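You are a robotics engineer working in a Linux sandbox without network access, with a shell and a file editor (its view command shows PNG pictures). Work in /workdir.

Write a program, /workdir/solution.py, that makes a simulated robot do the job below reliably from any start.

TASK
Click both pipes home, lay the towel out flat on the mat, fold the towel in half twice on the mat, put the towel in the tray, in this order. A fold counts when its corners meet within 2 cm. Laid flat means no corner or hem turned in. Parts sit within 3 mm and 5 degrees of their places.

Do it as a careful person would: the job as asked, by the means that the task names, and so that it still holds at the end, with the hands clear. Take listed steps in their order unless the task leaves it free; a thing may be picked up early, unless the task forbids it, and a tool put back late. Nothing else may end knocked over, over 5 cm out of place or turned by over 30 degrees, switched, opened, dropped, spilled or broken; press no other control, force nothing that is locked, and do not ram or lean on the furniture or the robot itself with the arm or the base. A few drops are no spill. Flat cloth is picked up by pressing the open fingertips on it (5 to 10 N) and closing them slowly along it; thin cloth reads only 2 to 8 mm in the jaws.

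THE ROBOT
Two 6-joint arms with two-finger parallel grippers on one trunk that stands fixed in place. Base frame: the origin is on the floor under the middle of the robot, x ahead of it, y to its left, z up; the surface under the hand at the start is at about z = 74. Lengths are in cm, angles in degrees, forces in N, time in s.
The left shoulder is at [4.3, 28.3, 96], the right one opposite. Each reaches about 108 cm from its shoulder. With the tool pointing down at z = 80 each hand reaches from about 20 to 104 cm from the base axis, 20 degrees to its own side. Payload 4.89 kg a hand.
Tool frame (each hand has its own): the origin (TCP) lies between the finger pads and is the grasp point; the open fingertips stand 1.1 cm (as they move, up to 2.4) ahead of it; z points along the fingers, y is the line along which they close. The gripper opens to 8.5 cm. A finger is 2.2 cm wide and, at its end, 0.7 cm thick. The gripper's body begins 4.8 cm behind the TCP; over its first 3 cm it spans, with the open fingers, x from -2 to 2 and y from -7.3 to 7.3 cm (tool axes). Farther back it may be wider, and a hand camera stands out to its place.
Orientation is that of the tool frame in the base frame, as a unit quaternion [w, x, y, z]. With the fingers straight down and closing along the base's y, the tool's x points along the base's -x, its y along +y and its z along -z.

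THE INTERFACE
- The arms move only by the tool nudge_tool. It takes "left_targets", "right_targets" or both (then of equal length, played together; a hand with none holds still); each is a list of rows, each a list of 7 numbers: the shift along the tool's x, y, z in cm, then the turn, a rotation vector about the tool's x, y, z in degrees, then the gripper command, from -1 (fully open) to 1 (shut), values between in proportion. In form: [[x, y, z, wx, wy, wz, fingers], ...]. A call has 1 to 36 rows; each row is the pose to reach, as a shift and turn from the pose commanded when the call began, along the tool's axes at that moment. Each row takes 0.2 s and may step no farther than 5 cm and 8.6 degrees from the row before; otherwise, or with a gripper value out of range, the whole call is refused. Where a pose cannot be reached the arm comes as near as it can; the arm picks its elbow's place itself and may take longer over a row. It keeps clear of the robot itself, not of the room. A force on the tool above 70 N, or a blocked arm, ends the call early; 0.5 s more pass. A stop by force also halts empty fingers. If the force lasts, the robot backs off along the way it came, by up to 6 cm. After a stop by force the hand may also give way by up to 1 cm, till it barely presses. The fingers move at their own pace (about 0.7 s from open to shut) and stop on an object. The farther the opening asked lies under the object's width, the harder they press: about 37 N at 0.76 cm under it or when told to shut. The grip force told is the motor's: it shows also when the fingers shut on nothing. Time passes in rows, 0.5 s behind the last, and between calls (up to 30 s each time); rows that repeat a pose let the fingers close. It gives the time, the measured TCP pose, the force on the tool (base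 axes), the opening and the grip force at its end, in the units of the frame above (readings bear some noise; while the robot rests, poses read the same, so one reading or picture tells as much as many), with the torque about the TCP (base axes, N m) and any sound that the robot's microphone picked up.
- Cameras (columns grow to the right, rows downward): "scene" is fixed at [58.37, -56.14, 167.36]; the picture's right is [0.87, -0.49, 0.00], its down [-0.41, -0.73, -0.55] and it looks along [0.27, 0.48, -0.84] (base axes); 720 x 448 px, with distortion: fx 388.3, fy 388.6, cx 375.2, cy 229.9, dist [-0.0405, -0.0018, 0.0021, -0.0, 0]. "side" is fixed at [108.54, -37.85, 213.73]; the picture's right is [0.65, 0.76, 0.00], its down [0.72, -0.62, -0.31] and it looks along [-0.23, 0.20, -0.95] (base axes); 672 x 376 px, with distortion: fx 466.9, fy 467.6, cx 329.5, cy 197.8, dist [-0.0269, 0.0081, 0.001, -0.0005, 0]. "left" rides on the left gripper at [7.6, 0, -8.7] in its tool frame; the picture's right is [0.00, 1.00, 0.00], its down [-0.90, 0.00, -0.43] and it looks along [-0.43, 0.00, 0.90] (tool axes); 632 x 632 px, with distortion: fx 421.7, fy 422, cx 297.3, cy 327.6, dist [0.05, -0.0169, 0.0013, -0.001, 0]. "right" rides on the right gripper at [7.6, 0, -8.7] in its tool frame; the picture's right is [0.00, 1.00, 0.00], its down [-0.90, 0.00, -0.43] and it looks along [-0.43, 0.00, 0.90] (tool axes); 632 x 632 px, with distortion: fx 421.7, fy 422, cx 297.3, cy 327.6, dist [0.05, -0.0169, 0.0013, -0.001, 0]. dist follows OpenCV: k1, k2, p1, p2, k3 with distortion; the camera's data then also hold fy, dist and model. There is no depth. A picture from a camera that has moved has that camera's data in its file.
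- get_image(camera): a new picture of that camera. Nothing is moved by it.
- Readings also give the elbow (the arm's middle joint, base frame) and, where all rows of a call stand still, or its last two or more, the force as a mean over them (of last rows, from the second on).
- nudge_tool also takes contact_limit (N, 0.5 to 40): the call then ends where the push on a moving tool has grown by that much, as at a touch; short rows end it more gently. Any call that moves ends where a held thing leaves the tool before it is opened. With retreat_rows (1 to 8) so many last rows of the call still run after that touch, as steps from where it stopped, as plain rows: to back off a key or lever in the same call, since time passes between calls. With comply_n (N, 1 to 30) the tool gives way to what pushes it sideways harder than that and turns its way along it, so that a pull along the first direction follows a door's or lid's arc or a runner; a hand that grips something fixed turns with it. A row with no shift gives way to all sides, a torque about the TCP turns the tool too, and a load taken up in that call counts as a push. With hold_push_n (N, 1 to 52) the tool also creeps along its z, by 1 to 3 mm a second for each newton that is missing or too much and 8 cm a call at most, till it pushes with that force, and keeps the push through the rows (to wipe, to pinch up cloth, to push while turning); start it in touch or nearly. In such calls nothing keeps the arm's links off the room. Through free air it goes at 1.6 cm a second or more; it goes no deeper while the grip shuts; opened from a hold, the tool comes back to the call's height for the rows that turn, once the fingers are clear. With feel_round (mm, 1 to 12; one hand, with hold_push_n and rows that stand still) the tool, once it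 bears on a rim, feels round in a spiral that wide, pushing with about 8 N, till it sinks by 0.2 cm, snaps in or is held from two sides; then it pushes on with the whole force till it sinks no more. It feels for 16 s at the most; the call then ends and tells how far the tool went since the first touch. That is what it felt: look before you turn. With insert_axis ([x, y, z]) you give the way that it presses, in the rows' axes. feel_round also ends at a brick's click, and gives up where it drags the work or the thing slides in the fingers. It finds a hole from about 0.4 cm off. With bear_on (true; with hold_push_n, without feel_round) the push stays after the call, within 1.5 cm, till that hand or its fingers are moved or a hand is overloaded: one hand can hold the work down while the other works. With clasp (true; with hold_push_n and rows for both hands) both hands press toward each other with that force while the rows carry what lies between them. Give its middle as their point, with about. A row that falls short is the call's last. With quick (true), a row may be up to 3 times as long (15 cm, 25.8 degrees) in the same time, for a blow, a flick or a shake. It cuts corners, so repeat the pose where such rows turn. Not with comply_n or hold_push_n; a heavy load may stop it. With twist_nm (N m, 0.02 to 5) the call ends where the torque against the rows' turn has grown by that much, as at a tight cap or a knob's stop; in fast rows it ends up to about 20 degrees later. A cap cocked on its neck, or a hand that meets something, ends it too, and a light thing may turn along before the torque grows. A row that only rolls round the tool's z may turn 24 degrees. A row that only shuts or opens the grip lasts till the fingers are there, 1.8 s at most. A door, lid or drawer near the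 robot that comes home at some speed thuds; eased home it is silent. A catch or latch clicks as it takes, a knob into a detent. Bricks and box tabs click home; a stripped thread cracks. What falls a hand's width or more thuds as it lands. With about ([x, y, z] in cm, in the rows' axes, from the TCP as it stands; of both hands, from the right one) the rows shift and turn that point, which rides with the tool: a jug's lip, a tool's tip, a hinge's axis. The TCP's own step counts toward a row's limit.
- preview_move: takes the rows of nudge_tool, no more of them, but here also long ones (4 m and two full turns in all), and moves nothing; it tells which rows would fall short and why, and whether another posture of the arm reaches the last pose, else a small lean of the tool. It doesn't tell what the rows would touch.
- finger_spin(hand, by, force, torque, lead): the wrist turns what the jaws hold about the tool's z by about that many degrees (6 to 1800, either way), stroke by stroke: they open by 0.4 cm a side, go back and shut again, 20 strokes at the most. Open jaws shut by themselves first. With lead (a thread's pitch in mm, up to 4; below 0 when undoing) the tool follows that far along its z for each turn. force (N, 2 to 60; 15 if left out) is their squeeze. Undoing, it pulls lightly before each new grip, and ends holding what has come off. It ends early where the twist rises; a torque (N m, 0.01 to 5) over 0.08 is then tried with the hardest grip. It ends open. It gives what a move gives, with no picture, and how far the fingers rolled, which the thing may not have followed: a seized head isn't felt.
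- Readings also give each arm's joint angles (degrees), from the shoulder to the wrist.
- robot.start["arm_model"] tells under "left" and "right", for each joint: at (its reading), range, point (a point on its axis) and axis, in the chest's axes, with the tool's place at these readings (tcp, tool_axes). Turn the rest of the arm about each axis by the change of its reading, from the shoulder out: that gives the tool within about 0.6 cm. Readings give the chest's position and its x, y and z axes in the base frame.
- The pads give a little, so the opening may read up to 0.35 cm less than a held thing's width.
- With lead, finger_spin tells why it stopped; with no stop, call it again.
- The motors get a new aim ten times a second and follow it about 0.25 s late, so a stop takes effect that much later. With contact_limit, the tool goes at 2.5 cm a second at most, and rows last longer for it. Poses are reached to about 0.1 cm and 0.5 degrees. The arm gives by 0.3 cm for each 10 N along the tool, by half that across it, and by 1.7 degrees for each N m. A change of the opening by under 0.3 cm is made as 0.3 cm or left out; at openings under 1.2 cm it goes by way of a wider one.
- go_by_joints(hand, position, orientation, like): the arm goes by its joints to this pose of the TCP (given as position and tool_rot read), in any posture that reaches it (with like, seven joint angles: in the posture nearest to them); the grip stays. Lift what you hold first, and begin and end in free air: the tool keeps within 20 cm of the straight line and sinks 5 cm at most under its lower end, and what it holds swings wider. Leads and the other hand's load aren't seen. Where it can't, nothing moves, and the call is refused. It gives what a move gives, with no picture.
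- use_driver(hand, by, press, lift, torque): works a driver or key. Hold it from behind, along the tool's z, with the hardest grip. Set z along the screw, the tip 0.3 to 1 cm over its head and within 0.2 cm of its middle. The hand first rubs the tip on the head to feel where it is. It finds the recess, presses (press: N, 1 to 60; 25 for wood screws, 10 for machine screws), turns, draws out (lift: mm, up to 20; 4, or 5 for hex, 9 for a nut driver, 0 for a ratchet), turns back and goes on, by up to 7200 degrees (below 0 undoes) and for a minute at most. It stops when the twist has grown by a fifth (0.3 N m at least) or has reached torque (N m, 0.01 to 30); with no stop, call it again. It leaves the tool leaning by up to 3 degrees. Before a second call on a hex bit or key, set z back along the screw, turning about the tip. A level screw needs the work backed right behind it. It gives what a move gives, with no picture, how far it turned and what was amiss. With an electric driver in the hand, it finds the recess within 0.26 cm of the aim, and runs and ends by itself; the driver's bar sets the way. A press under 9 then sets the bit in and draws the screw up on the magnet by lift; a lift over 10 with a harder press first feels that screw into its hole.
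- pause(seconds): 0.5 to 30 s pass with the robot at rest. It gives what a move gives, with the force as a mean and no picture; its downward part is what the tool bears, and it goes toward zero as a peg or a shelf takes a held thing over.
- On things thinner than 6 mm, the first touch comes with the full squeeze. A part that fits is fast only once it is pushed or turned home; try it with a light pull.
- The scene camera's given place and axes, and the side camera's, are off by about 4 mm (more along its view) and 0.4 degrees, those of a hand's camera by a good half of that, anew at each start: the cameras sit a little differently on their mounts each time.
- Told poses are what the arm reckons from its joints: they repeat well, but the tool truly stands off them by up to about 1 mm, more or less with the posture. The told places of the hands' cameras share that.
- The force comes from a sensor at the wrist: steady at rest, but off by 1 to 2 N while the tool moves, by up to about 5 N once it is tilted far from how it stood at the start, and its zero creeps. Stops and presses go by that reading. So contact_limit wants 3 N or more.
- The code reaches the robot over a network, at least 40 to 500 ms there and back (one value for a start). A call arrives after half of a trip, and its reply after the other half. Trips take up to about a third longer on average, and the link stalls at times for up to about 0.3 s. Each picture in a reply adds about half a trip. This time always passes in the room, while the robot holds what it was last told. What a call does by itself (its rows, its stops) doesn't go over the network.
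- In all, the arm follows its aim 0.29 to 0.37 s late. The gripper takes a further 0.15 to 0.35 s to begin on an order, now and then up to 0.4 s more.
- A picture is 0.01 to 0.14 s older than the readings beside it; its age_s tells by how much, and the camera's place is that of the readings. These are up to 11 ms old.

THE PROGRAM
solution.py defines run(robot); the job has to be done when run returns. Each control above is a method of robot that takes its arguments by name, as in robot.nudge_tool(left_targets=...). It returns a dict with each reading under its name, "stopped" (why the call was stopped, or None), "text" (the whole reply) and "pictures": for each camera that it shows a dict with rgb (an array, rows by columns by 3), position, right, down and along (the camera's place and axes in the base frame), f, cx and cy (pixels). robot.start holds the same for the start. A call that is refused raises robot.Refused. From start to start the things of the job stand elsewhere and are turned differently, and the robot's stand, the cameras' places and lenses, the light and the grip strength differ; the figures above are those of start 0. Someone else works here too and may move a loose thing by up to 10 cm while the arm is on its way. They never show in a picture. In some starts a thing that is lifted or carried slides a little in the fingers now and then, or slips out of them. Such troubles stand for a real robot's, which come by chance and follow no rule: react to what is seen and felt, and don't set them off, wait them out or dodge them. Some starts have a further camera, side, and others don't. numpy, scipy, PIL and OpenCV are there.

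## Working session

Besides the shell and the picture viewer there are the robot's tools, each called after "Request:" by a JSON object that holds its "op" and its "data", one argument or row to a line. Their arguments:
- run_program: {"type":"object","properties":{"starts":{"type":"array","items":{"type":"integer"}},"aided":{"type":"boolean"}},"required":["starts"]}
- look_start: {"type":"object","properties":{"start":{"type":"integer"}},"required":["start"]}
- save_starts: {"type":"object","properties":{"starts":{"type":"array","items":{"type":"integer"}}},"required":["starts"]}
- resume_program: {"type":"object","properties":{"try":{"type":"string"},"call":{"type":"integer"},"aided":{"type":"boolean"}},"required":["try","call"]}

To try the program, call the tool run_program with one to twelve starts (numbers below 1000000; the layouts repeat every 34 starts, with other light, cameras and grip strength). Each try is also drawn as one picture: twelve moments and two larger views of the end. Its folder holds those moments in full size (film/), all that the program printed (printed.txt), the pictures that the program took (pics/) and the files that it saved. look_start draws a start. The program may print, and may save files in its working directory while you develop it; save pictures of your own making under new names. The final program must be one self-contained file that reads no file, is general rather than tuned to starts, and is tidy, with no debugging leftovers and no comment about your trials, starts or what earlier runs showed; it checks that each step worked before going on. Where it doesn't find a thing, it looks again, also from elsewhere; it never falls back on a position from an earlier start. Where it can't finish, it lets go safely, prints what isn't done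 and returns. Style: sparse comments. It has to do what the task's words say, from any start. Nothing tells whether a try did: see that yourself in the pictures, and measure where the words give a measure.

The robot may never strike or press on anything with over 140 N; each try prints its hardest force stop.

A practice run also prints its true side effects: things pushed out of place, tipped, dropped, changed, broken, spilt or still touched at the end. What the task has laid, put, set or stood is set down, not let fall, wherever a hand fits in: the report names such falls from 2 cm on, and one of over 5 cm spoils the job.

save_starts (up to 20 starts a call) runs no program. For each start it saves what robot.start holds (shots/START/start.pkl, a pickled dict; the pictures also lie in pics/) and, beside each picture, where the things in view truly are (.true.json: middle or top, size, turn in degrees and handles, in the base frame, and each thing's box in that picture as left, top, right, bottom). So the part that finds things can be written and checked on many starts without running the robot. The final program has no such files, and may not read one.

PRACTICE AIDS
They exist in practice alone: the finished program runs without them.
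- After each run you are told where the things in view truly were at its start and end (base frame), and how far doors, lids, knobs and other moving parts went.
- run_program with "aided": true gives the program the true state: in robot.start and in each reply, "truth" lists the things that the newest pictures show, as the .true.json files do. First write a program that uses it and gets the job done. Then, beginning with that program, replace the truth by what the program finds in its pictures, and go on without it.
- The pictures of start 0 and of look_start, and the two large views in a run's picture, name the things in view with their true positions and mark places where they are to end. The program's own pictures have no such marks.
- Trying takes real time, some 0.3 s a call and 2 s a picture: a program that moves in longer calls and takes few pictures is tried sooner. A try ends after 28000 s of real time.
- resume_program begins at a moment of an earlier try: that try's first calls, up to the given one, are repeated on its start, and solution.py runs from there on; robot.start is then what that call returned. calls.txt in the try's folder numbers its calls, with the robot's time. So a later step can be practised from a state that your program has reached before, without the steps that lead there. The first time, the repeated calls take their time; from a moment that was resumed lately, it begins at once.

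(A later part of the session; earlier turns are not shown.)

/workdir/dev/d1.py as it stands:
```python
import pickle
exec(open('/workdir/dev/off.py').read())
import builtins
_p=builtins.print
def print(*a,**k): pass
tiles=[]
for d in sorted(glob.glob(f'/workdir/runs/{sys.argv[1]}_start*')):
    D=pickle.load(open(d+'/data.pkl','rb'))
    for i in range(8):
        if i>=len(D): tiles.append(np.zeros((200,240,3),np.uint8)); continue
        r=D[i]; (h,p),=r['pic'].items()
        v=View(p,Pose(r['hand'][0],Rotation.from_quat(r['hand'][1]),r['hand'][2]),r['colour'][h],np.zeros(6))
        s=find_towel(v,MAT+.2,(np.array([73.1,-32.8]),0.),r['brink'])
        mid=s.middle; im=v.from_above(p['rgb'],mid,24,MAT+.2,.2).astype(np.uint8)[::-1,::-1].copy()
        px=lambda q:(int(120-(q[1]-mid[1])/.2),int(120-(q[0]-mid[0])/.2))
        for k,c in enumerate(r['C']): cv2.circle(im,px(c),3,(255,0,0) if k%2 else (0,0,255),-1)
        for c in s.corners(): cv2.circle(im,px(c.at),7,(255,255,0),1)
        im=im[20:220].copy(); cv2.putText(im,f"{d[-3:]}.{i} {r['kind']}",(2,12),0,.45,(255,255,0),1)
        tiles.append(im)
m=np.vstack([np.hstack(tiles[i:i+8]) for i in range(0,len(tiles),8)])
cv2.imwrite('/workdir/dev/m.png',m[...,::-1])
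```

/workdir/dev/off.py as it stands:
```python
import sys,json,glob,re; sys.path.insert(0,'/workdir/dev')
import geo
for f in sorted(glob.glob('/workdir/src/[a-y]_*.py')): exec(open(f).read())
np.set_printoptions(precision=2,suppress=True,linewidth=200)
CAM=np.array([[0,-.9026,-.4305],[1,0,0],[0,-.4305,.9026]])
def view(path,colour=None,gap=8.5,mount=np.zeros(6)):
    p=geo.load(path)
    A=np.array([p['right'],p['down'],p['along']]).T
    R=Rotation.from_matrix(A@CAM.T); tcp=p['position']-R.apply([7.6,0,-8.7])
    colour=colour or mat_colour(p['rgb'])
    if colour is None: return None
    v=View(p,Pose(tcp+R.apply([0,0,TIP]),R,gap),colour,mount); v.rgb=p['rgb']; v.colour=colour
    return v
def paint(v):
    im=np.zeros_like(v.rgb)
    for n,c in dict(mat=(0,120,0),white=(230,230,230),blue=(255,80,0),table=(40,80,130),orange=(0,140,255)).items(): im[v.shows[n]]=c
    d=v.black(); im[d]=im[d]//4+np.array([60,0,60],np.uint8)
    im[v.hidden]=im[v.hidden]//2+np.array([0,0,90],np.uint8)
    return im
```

Request:
{"op": "run_program", "data": {
  "starts": [112,113,114,115,116,117,118,120],
  "aided": true
}}

```text
start 112: the program ran to its end; ended at 444 s after 184 calls; force stops 0; side effects: none; picture: runs/090_start112/film.png
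truly, at the start (base frame, cm): overflow pipe middle [95.1, -25.3, 76.6], turned -178.0 degrees; overflow pipe middle [95.3, -32.3, 76.6], turned -178.0 degrees; towel middle [77.6, 34.7, 75.7], its own corners [[74.4, 43.0, 74.1], [81.9, 38.4, 74.1], [79.9, 20.9, 74.5], [66.4, 36.3, 74.2]], 32% lying open; mat top [79.0, 1.7, 74.3], turned -90.0 degrees; wet tray top [73.1, -32.8, 74.4], turned -90.0 degrees; tray middle [76.0, -32.8, 75.4], turned -90.0 degrees; pipe holder middle [95.2, -28.8, 74.8], turned -88.0 degrees
truly, at the end (base frame, cm): overflow pipe middle [95.1, -25.3, 76.6], turned -178.0 degrees; overflow pipe middle [95.3, -32.3, 76.6], turned -178.0 degrees; towel middle [78.7, 1.8, 74.7], its own corners [[66.3, 16.0, 74.4], [65.1, -12.9, 74.4], [93.8, -11.6, 75.2], [87.8, 12.9, 74.4]], 87% lying open; mat top [79.0, 1.7, 74.3], turned -90.0 degrees; wet tray top [73.1, -32.8, 74.4], turned -90.0 degrees

start 113: the program ran to its end; ended at 279 s after 133 calls; force stops 0; side effects: none; picture: runs/090_start113/film.png
truly, at the start (base frame, cm): overflow pipe middle [95.5, -29.3, 76.6], turned -178.0 degrees; overflow pipe middle [95.7, -36.3, 76.6], turned -178.0 degrees; towel middle [77.6, 34.7, 75.7], its own corners [[74.4, 43.0, 74.1], [81.9, 38.4, 74.1], [79.9, 20.9, 74.5], [66.4, 36.3, 74.2]], 32% lying open; mat top [79.0, 1.7, 74.3], turned -90.0 degrees; wet tray top [73.1, -32.8, 74.4], turned -90.0 degrees; tray middle [76.0, -32.8, 75.4], turned -90.0 degrees; pipe holder middle [95.6, -32.8, 74.8], turned -88.0 degrees
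truly, at the end (base frame, cm): overflow pipe middle [95.5, -29.3, 76.6], turned -178.0 degrees; overflow pipe middle [95.7, -36.3, 76.6], turned -178.0 degrees; towel middle [78.3, 4.5, 74.8], its own corners [[83.9, 12.4, 74.5], [91.2, -4.1, 74.4], [65.3, -9.8, 74.4], [65.0, 11.8, 74.4]], 74% lying open; mat top [79.0, 1.7, 74.3], turned -90.0 degrees; wet tray top [73.1, -32.8, 74.4], turned -90.0 degrees

start 114: the program ran to its end; ended at 174 s after 94 calls; force stops 0; side effects: none; picture: runs/090_start114/film.png
truly, at the start (base frame, cm): overflow pipe middle [97.0, -29.5, 76.6], turned 169.0 degrees; overflow pipe middle [95.6, -36.4, 76.6], turned 169.0 degrees; towel middle [77.6, 34.7, 75.7], its own corners [[74.4, 43.0, 74.1], [81.9, 38.4, 74.1], [79.9, 20.9, 74.5], [66.4, 36.4, 74.2]], 32% lying open; mat top [79.0, 1.7, 74.3], turned -90.0 degrees; wet tray top [73.2, -32.8, 74.4], turned -90.0 degrees; tray middle [76.0, -32.8, 75.4], turned -90.0 degrees
truly, at the end (base frame, cm): overflow pipe middle [97.0, -29.5, 76.6], turned 169.0 degrees; overflow pipe middle [95.6, -36.4, 76.6], turned 169.0 degrees; towel middle [70.6, 8.0, 74.9], its own corners [[76.1, 21.0, 74.4], [85.7, 6.2, 74.6], [63.4, -11.9, 74.4], [72.2, 11.1, 74.4]], 51% lying open; mat top [79.0, 1.7, 74.3], turned -90.0 degrees; wet tray top [73.2, -32.8, 74.4], turned -90.0 degrees

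start 115: the program ran to its end; ended at 438 s after 202 calls; force stops 0; side effects: none; picture: runs/090_start115/film.png
truly, at the start (base frame, cm): overflow pipe middle [95.4, -29.6, 76.6], turned 176.0 degrees; overflow pipe middle [94.9, -36.5, 76.6], turned 176.0 degrees; towel middle [77.6, 34.7, 75.7], its own corners [[74.4, 43.0, 74.1], [81.9, 38.4, 74.1], [79.9, 20.9, 74.5], [66.4, 36.4, 74.2]], 32% lying open; mat top [79.0, 1.7, 74.3], turned -90.0 degrees; wet tray top [73.2, -32.8, 74.4], turned -90.0 degrees; tray middle [76.0, -32.8, 75.4], turned -90.0 degrees
truly, at the end (base frame, cm): overflow pipe middle [95.4, -29.6, 76.6], turned 176.0 degrees; overflow pipe middle [94.9, -36.5, 76.6], turned 176.0 degrees; towel middle [81.7, -0.5, 74.9], its own corners [[86.6, 16.9, 76.1], [71.9, 3.1, 74.4], [87.6, -13.0, 74.4], [71.6, -1.9, 74.6]], 46% lying open; mat top [79.0, 1.7, 74.3], turned -90.0 degrees; wet tray top [73.2, -32.8, 74.4], turned -90.0 degrees

start 116: the program ran to its end; ended at 541 s after 205 calls; force stops 0; side effects: none; picture: runs/090_start116/film.png
truly, at the start (base frame, cm): overflow pipe middle [96.2, -23.7, 76.6], turned 178.0 degrees; overflow pipe middle [96.0, -30.7, 76.6], turned 178.0 degrees; towel middle [77.6, 34.7, 75.7], its own corners [[74.4, 43.0, 74.1], [81.9, 38.4, 74.1], [79.9, 20.9, 74.5], [66.4, 36.3, 74.2]], 32% lying open; mat top [79.0, 1.7, 74.3], turned -90.0 degrees; wet tray top [73.1, -32.8, 74.4], turned -90.0 degrees
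truly, at the end (base frame, cm): overflow pipe middle [96.2, -23.7, 76.6], turned 178.0 degrees; overflow pipe middle [96.0, -30.7, 76.6], turned 178.0 degrees; towel middle [81.2, 11.9, 75.3], its own corners [[84.3, -6.4, 75.3], [75.4, 5.8, 75.9], [75.5, 30.5, 74.4], [80.0, 11.7, 74.4]], 38% lying open; mat top [79.0, 1.7, 74.3], turned -90.0 degrees; wet tray top [73.1, -32.8, 74.4], turned -90.0 degrees

start 117: the program ran to its end; ended at 352 s after 163 calls; force stops 0; side effects: none; picture: runs/090_start117/film.png
truly, at the start (base frame, cm): overflow pipe middle [97.0, -29.0, 76.6], turned 174.0 degrees; overflow pipe middle [96.2, -36.0, 76.6], turned 174.0 degrees; towel middle [77.6, 34.7, 75.7], its own corners [[74.4, 43.0, 74.1], [81.9, 38.4, 74.1], [79.9, 20.9, 74.5], [66.4, 36.4, 74.2]], 32% lying open; mat top [79.0, 1.7, 74.3], turned -90.0 degrees; wet tray top [73.2, -32.8, 74.4], turned -90.0 degrees; tray middle [76.0, -32.8, 75.4], turned -90.0 degrees
truly, at the end (base frame, cm): overflow pipe middle [97.0, -29.0, 76.6], turned 174.0 degrees; overflow pipe middle [96.2, -36.0, 76.6], turned 174.0 degrees; towel middle [79.8, -0.3, 74.4], its own corners [[93.7, -16.1, 74.4], [64.1, -14.4, 74.7], [65.7, 15.3, 74.4], [95.5, 13.7, 74.6]], 100% lying open; mat top [79.0, 1.7, 74.3], turned -90.0 degrees; wet tray top [73.2, -32.8, 74.4], turned -90.0 degrees

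start 118: the program ran to its end; ended at 424 s after 230 calls; force stops 0; side effects: none; picture: runs/090_start118/film.png
truly, at the start (base frame, cm): overflow pipe middle [96.6, -27.7, 76.6], turned 171.0 degrees; overflow pipe middle [95.5, -34.6, 76.6], turned 171.0 degrees; towel middle [77.6, 34.7, 75.7], its own corners [[74.4, 43.0, 74.1], [81.9, 38.4, 74.1], [79.9, 20.9, 74.5], [66.4, 36.3, 74.2]], 32% lying open; mat top [79.0, 1.7, 74.3], turned -90.0 degrees; wet tray top [73.1, -32.8, 74.4], turned -90.0 degrees
truly, at the end (base frame, cm): overflow pipe middle [96.6, -27.7, 76.6], turned 171.0 degrees; overflow pipe middle [95.5, -34.6, 76.6], turned 171.0 degrees; towel middle [79.0, 0.9, 74.5], its own corners [[95.2, -11.5, 74.4], [67.0, -15.8, 74.4], [63.9, 13.3, 76.0], [90.8, 17.5, 74.4]], 97% lying open; mat top [79.0, 1.7, 74.3], turned -90.0 degrees; wet tray top [73.1, -32.8, 74.4], turned -90.0 degrees

start 120: the program ran to its end; ended at 361 s after 175 calls; force stops 0; side effects: none; picture: runs/090_start120/film.png
truly, at the start (base frame, cm): overflow pipe middle [97.2, -28.2, 76.6], turned 176.0 degrees; overflow pipe middle [96.7, -35.2, 76.6], turned 176.0 degrees; towel middle [77.6, 34.7, 75.7], its own corners [[74.4, 43.0, 74.1], [81.9, 38.4, 74.1], [79.9, 20.9, 74.5], [66.4, 36.3, 74.2]], 32% lying open; mat top [79.0, 1.7, 74.3], turned -90.0 degrees; wet tray top [73.1, -32.8, 74.4], turned -90.0 degrees
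truly, at the end (base frame, cm): overflow pipe middle [97.2, -28.2, 76.6], turned 176.0 degrees; overflow pipe middle [96.7, -35.2, 76.6], turned 176.0 degrees; towel middle [77.9, 1.0, 75.3], its own corners [[81.3, -16.1, 74.4], [82.1, 2.4, 74.4], [80.1, 16.6, 74.8], [77.5, -0.4, 74.4]], 37% lying open; mat top [79.0, 1.7, 74.3], turned -90.0 degrees; wet tray top [73.1, -32.8, 74.4], turned -90.0 degrees
```

```bash
cd /workdir; python3 dev/d1.py 090; for d in runs/090*; do echo -n "${d##*start}: "; grep -hE "^pinched|^span|^# lay|FLAT|NOT ARR" $d/log.txt | sed -E 's/^pinched.* w/w/; s/# lay out ([0-9]) rank (-?[0-9]+).*/| \1 r\2/; s/ +NOT ARRIVED [0-9.]+ (.{0,60}).*/NA(\1)/; s/ +$//' | tr '\n' ' '; echo; done
```

```text
112: w0.26 | 1 r17 w0.19 | 2 r0 w0.35 w0.32 span 28.5 | 3 r22 | 4 r24 w0.0 w0.16 w0.16 span 25.5 | 5 r0 w0.19 | 6 r0 w0.32 w0.16 span 31.4 | 7 r33 w0.16 w0.19 span 22.0 
113: w0.2 | 1 r0 w0.24 | 2 r0 w0.24 | 3 r0 w0.31 w0.2 span 34.6 | 4 r42 | 5 r43 | 6 r41 | 7 r40 w0.61 w0.17 span 19.7 
114: w0.36 | 1 r31 w0.2 w0.15 span 26.5 | 2 r19 | 3 r18 | 4 r20 | 5 r21 | 6 r20 | 7 r19 
115: w0.23 | 1 r0 w0.27 | 2 r39 w0.23 w0.23 span 22.0 | 3 r45 w0.27 w0.27 span 22.2 | 4 r0 w0.23 | 5 r0 w0.2 w1.13 span 31.9 | 6 r0 w0.31 w0.39 span 29.6 | 7 r0 w0.66 w0.2 span 31.6 
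116: w0.17 | 1 r25 w0.13 NA(stopped in row 9 (right hand): the held thing left the tool;) w0.04 | 2 r0 w0.17 w0.23 | 3 r0 w0.23 w0.27 span 32.8 | 4 r0 w0.23 w0.21 span 31.6 | 5 r0 w0.21 w0.32 span 28.4 | 6 r0 w0.23 w0.48 span 25.4 | 7 r0 w0.32 
117: w0.19 | 1 r33 w0.24 w0.24 span 22.4 | 2 r48 w0.16 w0.35 span 23.4 | 3 r45 w0.16 w0.19 span 23.3 | 4 r43 w0.16 w0.29 span 24.1 # FLAT 4 
118: w0.35 | 1 r-4 w0.32 | 2 r28 w0.21 w0.21 span 23.6 | 3 r25 w0.17 NA(None {'left': [-1.2, 3.3, 6.5]}) NA(None {'left': [-1.1, 3.3, 9.2]}) NA(None {'left': [-1.1, 3.3, 9.2]}) w0.17 NA(None {'left': [-0.0, 3.3, 6.5]}) NA(None {'left': [-0.1, 3.3, 9.3]}) NA(None {'left': [-0.1, 3.3, 9.3]}) w0.17 NA(None {'left': [-0.0, 0.9, -4.4]}) | 4 r35 w0.21 NA(None {'left': [0.1, 0.5, 3.8]}) NA(None {'left': [0.2, 0.5, 6.5]}) NA(None {'left': [0.2, 0.5, 6.5]}) w0.21 NA(None {'left': [0.2, 0.6, 3.8]}) NA(None {'left': [0.2, 0.6, 6.4]}) NA(None {'left': [0.2, 0.6, 6.4]}) w0.21 NA(None {'right': [1.4, -0.3, -3.8]}) NA(None {'right': [0.0, 0.0, -6.9]}) | 5 r16 w0.21 | 6 r31 w0.24 w0.17 span 25.0 | 7 r24 w0.17 # FLAT 7 
120: w0.19 | 1 r13 w0.0 w0.0 | 2 r12 w0.0 w0.16 | 3 r10 w0.24 | 4 r24 w0.24 NA(None {'right': [-2.6, 0.4, -0.0]}) NA(None {'left': [0.2, 1.0, 4.2]}) NA(None {'left': [0.2, 1.0, 6.8]}) NA(None {'left': [0.2, 1.0, 6.8]}) w0.19 NA(None {'left': [0.0, 0.9, 4.2]}) NA(None {'left': [0.0, 0.9, 6.9]}) NA(None {'left': [-0.0, 1.0, 6.9]}) w0.19 NA(None {'right': [0.0, 0.0, -2.1]}) | 5 r0 w0.35 | 6 r0 w0.16 | 7 r3 w0.27 Traceback (most recent call last):
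  File "/workdir/dev/d1.py", line 20, in <module>
    m=np.vstack([np.hstack(tiles[i:i+8]) for i in range(0,len(tiles),8)])
    return _nx.concatenate(arrs, 0, dtype=dtype, casting=casting)
           ~~~~~~~~~~~~~~~^^^^^^^^^^^^^^^^^^^^^^^^^^^^^^^^^^^^^^^
ValueError: all the input array dimensions except for the concatenation axis must match exactly, but along dimension 1, the array at index 0 has size 1928 and the array at index 5 has size 1925
```

View /workdir/dev/m.png

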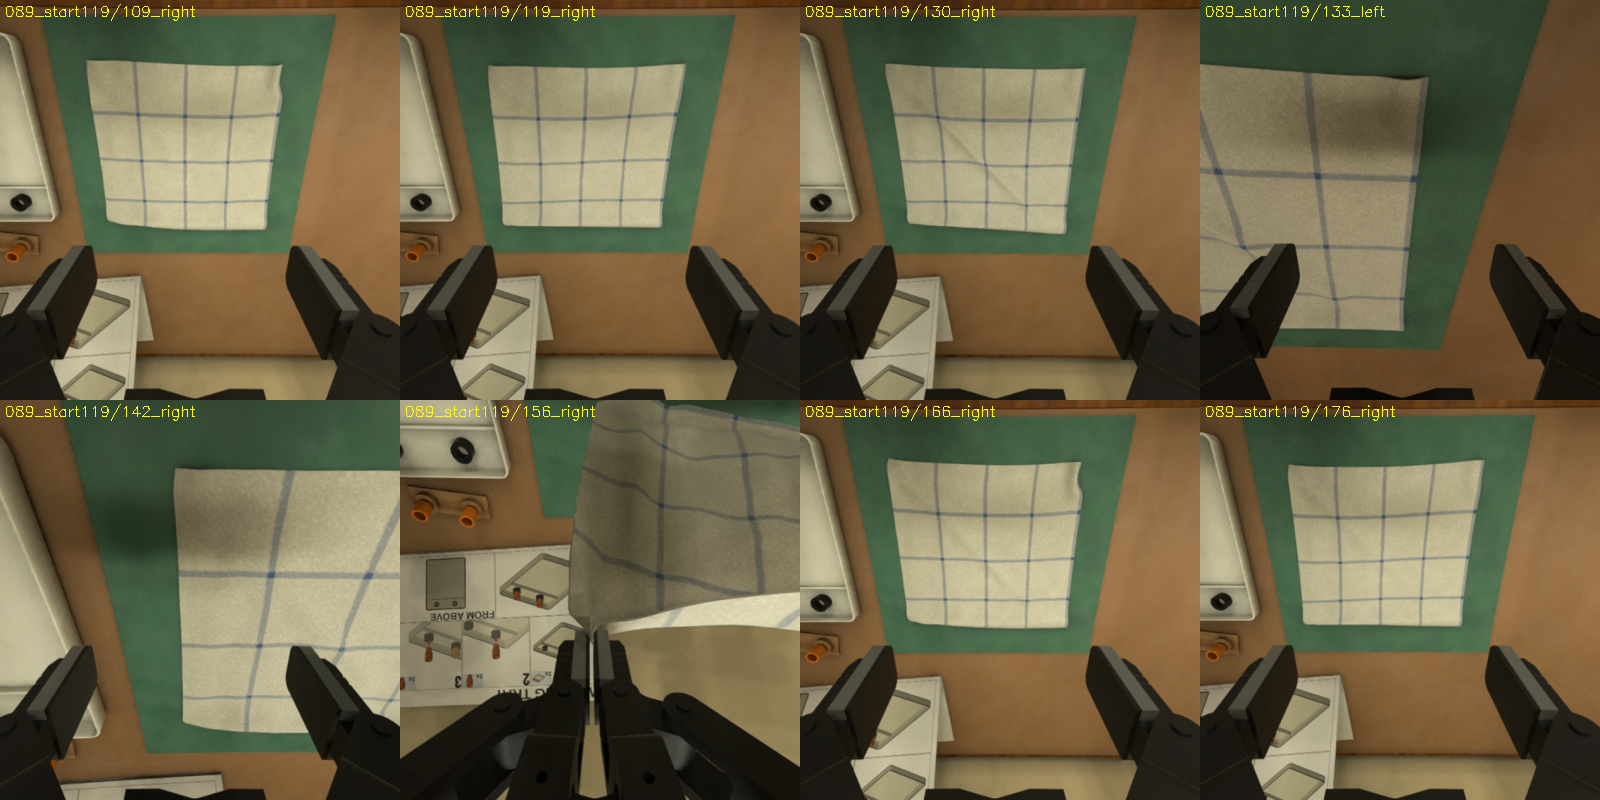

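```bash
cd /workdir; sed -i 's/(200,240,3)/(200,241,3)/' dev/d1.py; python3 dev/d1.py 090; sed -n '/# lay out 4/,/# lay out 6/p' runs/090_start113/log.txt | grep -v blob | cut -c1-170;  sed -n '/# lay out 3/,/# lay out 4/p' runs/090_start114/log.txt | grep -v blob | cut -c1-170; grep -A12 "# lay out 3" runs/090_start118/log.txt | grep -v blob | cut -c1-420
```

```text
# lay out 4 rank 42 area 433 across [ 2. 36.]
      TRUTH 184.3 leaflet ([116.2, -31.0, 87.3], 0, -94.0)
 corner right [ 87.8 -12.8] None
measure [[67.3, 7.4], [82.7, -13.2], [87.2, -12.8], [87.3, 25.3]] sides [25.6  4.5 38.  26.8] diag 28.3 38.7 strays [3.2 1.2] area 433
   pair [84.9 23. ] [66.7  6. ] hem 25 wind 0 doubt 4 1 rank 43
   pair [66.7  6. ] [ 87.8 -12.8] hem 30 wind 45 doubt 1 2 rank 46
# lay out 5 rank 43 area 433 across [ 2. 36.]
 corner right [ 87.8 -12.8] None
measure [[67.3, 7.3], [86.1, -17.6], [87.2, -10.4], [87.3, 25.2]] sides [31.2  7.3 35.6 26.9] diag 26.6 42.9 strays [4.7 1.2] area 432
   pair [85. 23.] [66.7  6. ] hem 25 wind 0 doubt 4 1 rank 43
   pair [66.7  6. ] [ 87.6 -12.9] hem 30 wind 48 doubt 1 4 rank 44
# lay out 6 rank 41 area 432 across [ 2. 36.]
# lay out 3 rank 18 area 419 across [12. 32.]
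 corner right [ 62.7 -12.6] None
measure [[64.5, 15.4], [63.1, -12.1], [85.7, 6.2], [69.4, 27.0]] sides [27.5 29.  26.5 12.6] diag 23.2 39.6 strays [6.5 1.1] area 419
   pair [ 62.7 -12.6] [85.6  6.1] hem 29 wind 0 doubt 19 1 rank 32
   pair [85.6  6.1] [66.9 21.2] hem 28 wind 173 doubt 1 3 rank 32
   pair [66.9 21.2] [ 62.7 -12.6] hem 34 wind 22 doubt 3 19 rank 21
# lay out 4 rank 20 area 419 across [12. 32.]
# lay out 3 rank 25 area 594 across [-18.  30.]
      TRUTH 159.1 leaflet ([111.5, -22.7, 87.3], 0, -92.0)
 corner right [ 82.5 -16.1] (array([ 83. , -15.8]), 77, {'left': np.float64(28.900000000000002), 'right': np.float64(16.3)})
   PUSHROWS 8 dt 3.6 {'right': ([0.03, -0.02, 0.04], 0.17, [0.25, -0.08, 7.16])} ["right joints allow a turn about the tool's z of: [240.0, -100.0]"]
pinched t 168.8 | r [81.43, -13.64, 76.19] F[0.5, 0.2, -0.3] w0.17  
      TRUTH 172.7 towel ([[81.1, -15.2, 75.6], [87.2, 13.0, 74.4], [68.2, 15.7, 74.4], [69.3, -11.5, 74.5]], 'top', 76.7, 'D', [28.9, 19.2, 27.2, 12.4, 33.5, 30.3])
 corner left [ 63.5 -13.4] (array([ 63.6, -12.7]), 96, {'left': np.float64(3.2), 'right': 29.0})
taut t 181.1 | l [64.69, -11.14, 74.6] F[1.5, 0.0, 7.7] w0.0 | r [84.04, -6.84, 77.98] F[-0.3, -0.2, -0.7] w0.17  stopped in row 3 (right hand): the force on the tool changed by as much as was asked; the commanded pose now lies on the row's line, as far along as the tool got
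      TRUTH 185.2 towel ([[81.7, -8.8, 75.8], [87.3, 12.7, 74.4], [68.4, 15.6, 74.4], [69.5, -12.7, 74.4]], 'top', 77.0, 'D', [22.3, 19.1, 28.3, 12.9, 27.8, 31.0])
 corner left [ 63.6 -12.7] (array([ 63.7, -12.4]), 83, {'left': np.float64(6.6000000000000005), 'right': np.float64(26.5)})
```

View /workdir/dev/m.png

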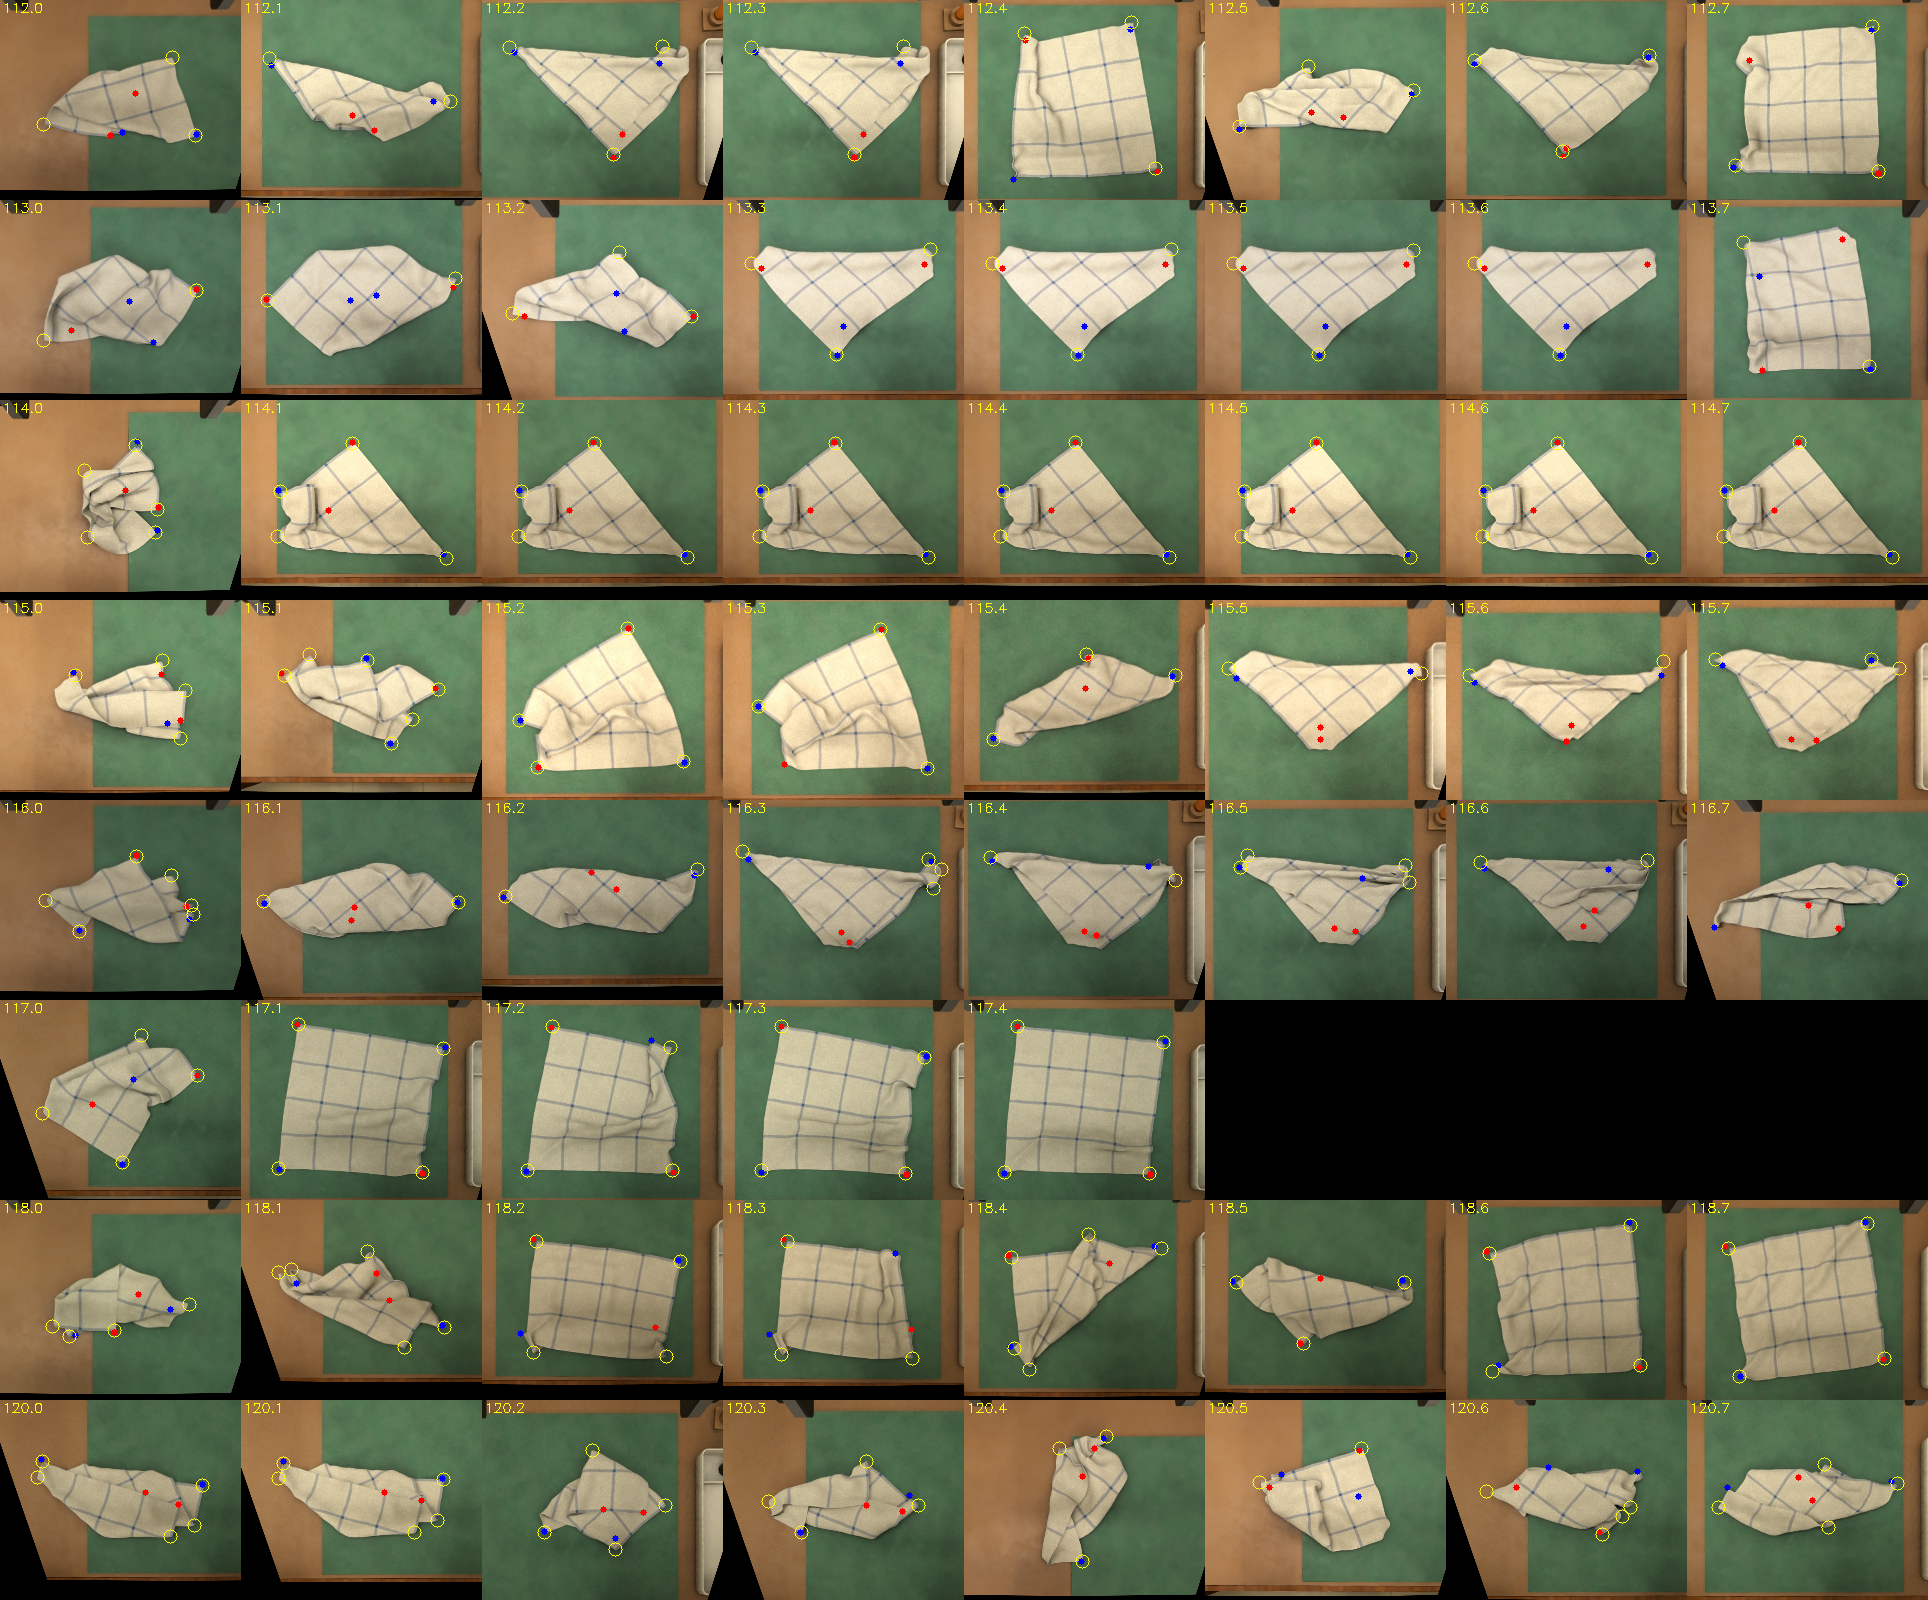

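```bash
cd /workdir; wc -l src/*.py; cat dev/b.sh dev/mk.sh dev/hook.py; cat src/a_motion.py
```

```text
  212 src/a_motion.py
  250 src/b_vision.py
  150 src/c_pipes.py
  177 src/d_shape.py
  581 src/e_towel.py
   21 src/f_main.py
 1391 total
#!/bin/bash
cd /workdir; dev/mk.sh ${2:-2400} src/[a-y]_*.py dev/hook.py $1
#!/bin/bash
# usage: mk.sh seconds files...
w=$1; shift
( echo "WATCH=$w"; cat /workdir/dev/dog.py; cat "$@" ) > /workdir/solution.py
python3 -m py_compile /workdir/solution.py && ! grep -n "while " /workdir/solution.py | grep -v '#' | grep -E "^\s*[0-9]+:\s*while "

def _show(s, tag=''):
    l = s.reply
    print(tag, 't', l['clock'], *[f"| {h[0]} {np.round(s.actual(h).tip,2).tolist()} F{l[h+'_wrist_force']} w{l[h+'_width']}" for h in HANDS if s.pose[h].tip[2] < 97], l.get('heard') or '', l.get('stopped') or '')
Arms.show = _show
_look = Eyes.look
_seen = {}
def _spy(self, hand):
    get = self.robot.get_image
    class R:
        def get_image(_, **k):
            r = get(**k); self.last = r; return r
    real, self.robot = self.robot, R()
    try: v = _look(self, hand)
    finally: self.robot = real
    out = []; n = {}
    for t in self.last.get('truth', []):
        n[t['name']] = n.get(t['name'], 0) + 1
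        if t['name'] == 'towel':
            C = np.array(t['own_corners']); d = (t['own_corners'], 'top', t['top_z'], 'D', [round(length(C[i] - C[j]), 1) for i, j in ((0,1),(1,2),(2,3),(3,0),(0,2),(1,3))])
        else: d = (t.get('centre') or t.get('top'), t.get('tilt'), t.get('yaw'))
        key = (t['name'], str(d))
        if key not in _seen: out.append(f"{t['name']} {d}")
        _seen[key] = 1
    if out: print('      TRUTH', self.arms.reply['clock'], ' ; '.join(out))
    return v
Eyes.look = _spy
_play = Arms.play
def _play2(self, rows, **o):
    t0 = self.reply['clock']
    ok = _play(self, rows, **o)
    if 'hold_push_n' in o and len(next(iter(rows.values()))) > 6:
        odd = [l for l in self.reply['text'].split('\n') if not l.startswith(('left_', 'right_', 'clock', 'chest')) and l.strip()]
        print('   PUSHROWS', len(next(iter(rows.values()))), 'dt', round(self.reply['clock'] - t0, 1), {h: (np.round(self.actual(h).tip - p[-1].tip, 2).tolist(), self.width(h), self.force(h).tolist()) for h, p in rows.items()}, odd)
    if not ok and 'as much as was asked' not in str(self.reply['stopped']): print('   NOT ARRIVED', self.reply['clock'], self.reply['stopped'], {h: np.round(self.actual(h).tip - p[-1].tip, 1).tolist() for h, p in rows.items()})
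    if not ok and not self.reply["stopped"]: print("   TEXT", self.reply["text"][:400].replace("\n", " | "))
    if self.reply.get('heard'): print('   HEARD', self.reply['clock'], self.reply['heard'])
    return ok
Arms.play = _play2
"""Click two pipes into a tray, lay out a towel, fold it twice and put it in the tray. Lengths in cm."""
from itertools import combinations

import cv2
import numpy as np
from scipy.ndimage import gaussian_filter1d, maximum_filter1d, minimum_filter1d
from scipy.optimize import least_squares
from scipy.spatial.transform import Rotation

HANDS = ('left', 'right')
SIDE = {'left': 1, 'right': -1}
OTHER = {'left': 'right', 'right': 'left'}
UP = np.array([0., 0., 1.])
TIP = 2.4
WIDE = 8.5

TABLE = 74.0
MAT = TABLE + .3
TRAY_FLOOR, TRAY_RIM = TABLE + .4, TABLE + 2.8
PIPE_RADIUS, PIPE_BORE, PIPE_LENGTH, PIPE_TOP = 1.1, .85, 4., TABLE + 4.6
SOCKET_RADIUS, SOCKET_TOP, SOCKET_SPACING = 1.4, TABLE + 2.1, 10.
SOCKETS_TO_BASIN = 13.9
TOWEL, MAT_SIZE = 29., 39.


class GiveUp(Exception):
    pass


# ---------------------------------------------------------------- geometry

def length(v):
    return float(np.linalg.norm(v))


def unit(v):
    return np.asarray(v, float) / max(length(v), 1e-9)


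def heading(degrees):
    return np.array([np.cos(np.radians(degrees)), np.sin(np.radians(degrees))])


def angle_of(v):
    return float(np.degrees(np.arctan2(v[1], v[0])))


def wrap(degrees, period=360):
    return (degrees + period / 2) % period - period / 2


def left_of(v):
    return np.array([-v[1], v[0]])


def at_height(xy, z):
    return np.array([xy[0], xy[1], z], float)


def nearest(places, to, within):
    best = min(places, key=lambda p: length(p - to), default=None)
    return best if best is not None and length(best - to) < within else None


class Pose:
    """Where the shut fingertips would be, how the tool is turned, and the opening."""

    def __init__(self, tip, turn, gap):
        self.tip, self.turn, self.gap = np.array(tip, float), turn, float(gap)

    @staticmethod
    def down(tip, yaw=0., pitch=0., gap=WIDE):
        return Pose(tip, Rotation.from_euler('yz', [180 - pitch, yaw], degrees=True), gap)

    @staticmethod
    def read(reply, hand):
        w, x, y, z = reply[hand + '_tool_rot']
        turn = Rotation.from_quat([x, y, z, w])
        return Pose(reply[hand + '_position'] + turn.apply([0, 0, TIP]), turn, reply[hand + '_width'])

    def but(self, shift=(0, 0, 0), lean=(0, 0), tip=None, gap=None):
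        """The same pose shifted, or with the fingers pointing `lean` degrees along a level direction."""
        tilt = Rotation.from_rotvec([lean[1], -lean[0], 0], degrees=True)
        tip = self.tip if tip is None else np.array(tip, float)
        return Pose(tip + shift, tilt * self.turn, self.gap if gap is None else gap)

    def raised(self, by):
        return self.but(shift=(0, 0, by))

    def towards(self, other, share):
        turn = Rotation.from_rotvec((other.turn * self.turn.inv()).as_rotvec() * share) * self.turn
        return Pose(self.tip + (other.tip - self.tip) * share, turn, self.gap + (other.gap - self.gap) * share)

    @property
    def along(self):
        return self.turn.apply([0, 0, 1])

    @property
    def tcp(self):
        return self.tip - TIP * self.along


def each(poses, **changes):
    return {hand: pose.but(**changes) for hand, pose in poses.items()}


def arm_base(hand):
    return np.array([6., 42. * SIDE[hand], 96.])


def spare_reach(hand, pose):
    """How much farther the arm could stretch at this pose."""
    wrist = pose.tcp - 24.2 * pose.along - arm_base(hand)
    offset = 13.4 * SIDE[hand]
    swing = np.degrees(np.arcsin(np.clip(offset / length(wrist[:2]), -1, 1)))
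    across = np.cross(UP, at_height(heading(angle_of(wrist) + swing), 0))
    return 81.7 - length(wrist + offset * across - 10 * unit(np.cross(pose.along, across)))


def in_reach(hand, pose):
    """The pose, with the fingers pointing outward as far as the reach calls for."""
    outward = unit(pose.tip[:2] - arm_base(hand)[:2])
    options = [pose.but(lean=extra * outward) for extra in range(0, 50, 2)]
    return next((p for p in options if spare_reach(hand, p) >= 1.5), options[-1])


# ---------------------------------------------------------------- arms

class Arms:
    """Moves the hands through poses given in the base frame."""

    def __init__(self, robot):
        self.robot, self.reply = robot, robot.start
        self.pose = {hand: self.actual(hand) for hand in HANDS}
        self.clicks = 0

    def actual(self, hand):
        return Pose.read(self.reply, hand)

    def width(self, hand):
        return self.reply[hand + '_width']

    def force(self, hand):
        return np.array(self.reply.get(hand + '_mean force', self.reply[hand + '_wrist_force']))

    def adopt(self, hand):
        self.pose[hand] = self.actual(hand).but(gap=self.pose[hand].gap)

    def play(self, rows, **options):
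        """Sends one pose a row; tells whether the last one was reached without a stop."""
        for first in range(0, len(next(iter(rows.values()))), 36):
            part = {hand: poses[first:first + 36] for hand, poses in rows.items()}
            targets = {}
            for hand, poses in part.items():
                origin, back = self.pose[hand].tcp, self.pose[hand].turn.inv()
                targets[hand + '_targets'] = [
                    [*back.apply(p.tcp - origin).tolist(), *(back * p.turn).as_rotvec(degrees=True).tolist(),
                     float(np.clip(1 - 2 * p.gap / WIDE, -1, 1))] for p in poses]
            self.reply = self.robot.nudge_tool(**targets, **options)
            self.clicks += any(word in str(self.reply.get('heard')) for word in ('snap', 'click'))
            arrived = not self.reply['stopped']
            for hand, poses in part.items():
                self.pose[hand] = poses[-1]
                miss = length(self.actual(hand).tip - poses[-1].tip)
                twist = np.degrees((self.actual(hand).turn * poses[-1].turn.inv()).magnitude())
                if 'hold_push_n' not in options and (miss > 1.5 or twist > 6):
                    arrived = False
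                if not arrived or miss > .25 or 'hold_push_n' in options:
                    self.adopt(hand)
            if not arrived:
                return False
        return True

    def move(self, *goals, step=4.5, rows=1, rest=1, **options):
        """Goes straight through the goals, each a pose for one or both hands."""
        last = {hand: self.pose[hand] for hand in goals[0]}
        path = {hand: [] for hand in last}
        for goal in goals:
            count = rows
            for hand, pose in goal.items():
                turn = np.degrees((pose.turn * last[hand].turn.inv()).magnitude())
                count = max(count, length(pose.tip - last[hand].tip) / step, turn / 7.5)
            count = int(np.ceil(count - 1e-6))
            for hand, pose in goal.items():
                path[hand] += [last[hand].towards(pose, (i + 1) / count) for i in range(count)]
            last = goal
        return self.play({hand: poses + poses[-1:] * rest for hand, poses in path.items()}, **options)

    def go(self, hand, *way, **options):
        return self.move(*[{hand: pose} for pose in way], **options)

    def settle(self, hand, *way, **options):
        """Goes there and takes out what is left of the error."""
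        self.go(hand, *way, **options)
        if length(self.actual(hand).tip - way[-1].tip) > .08:
            self.adopt(hand)
            self.go(hand, way[-1])

    def downward(self, hands):
        return np.mean([self.pose[hand].turn.inv().apply(-UP) for hand in hands], 0).tolist()

    def push(self, hands, newtons, rows=3, **options):
        here = {hand: self.pose[hand] for hand in hands}
        self.move(here, rows=rows, rest=0, hold_push_n=newtons, insert_axis=self.downward(hands), **options)

    def lift_clear(self, height):
        low = [hand for hand in HANDS if self.pose[hand].tip[2] < height - 1]
        if low:
            self.move({h: in_reach(h, self.pose[h].raised(height - self.pose[h].tip[2])) for h in low}, rest=0)


PARK = {hand: Pose.down((64, 38 * SIDE[hand], 98)) for hand in HANDS}
```

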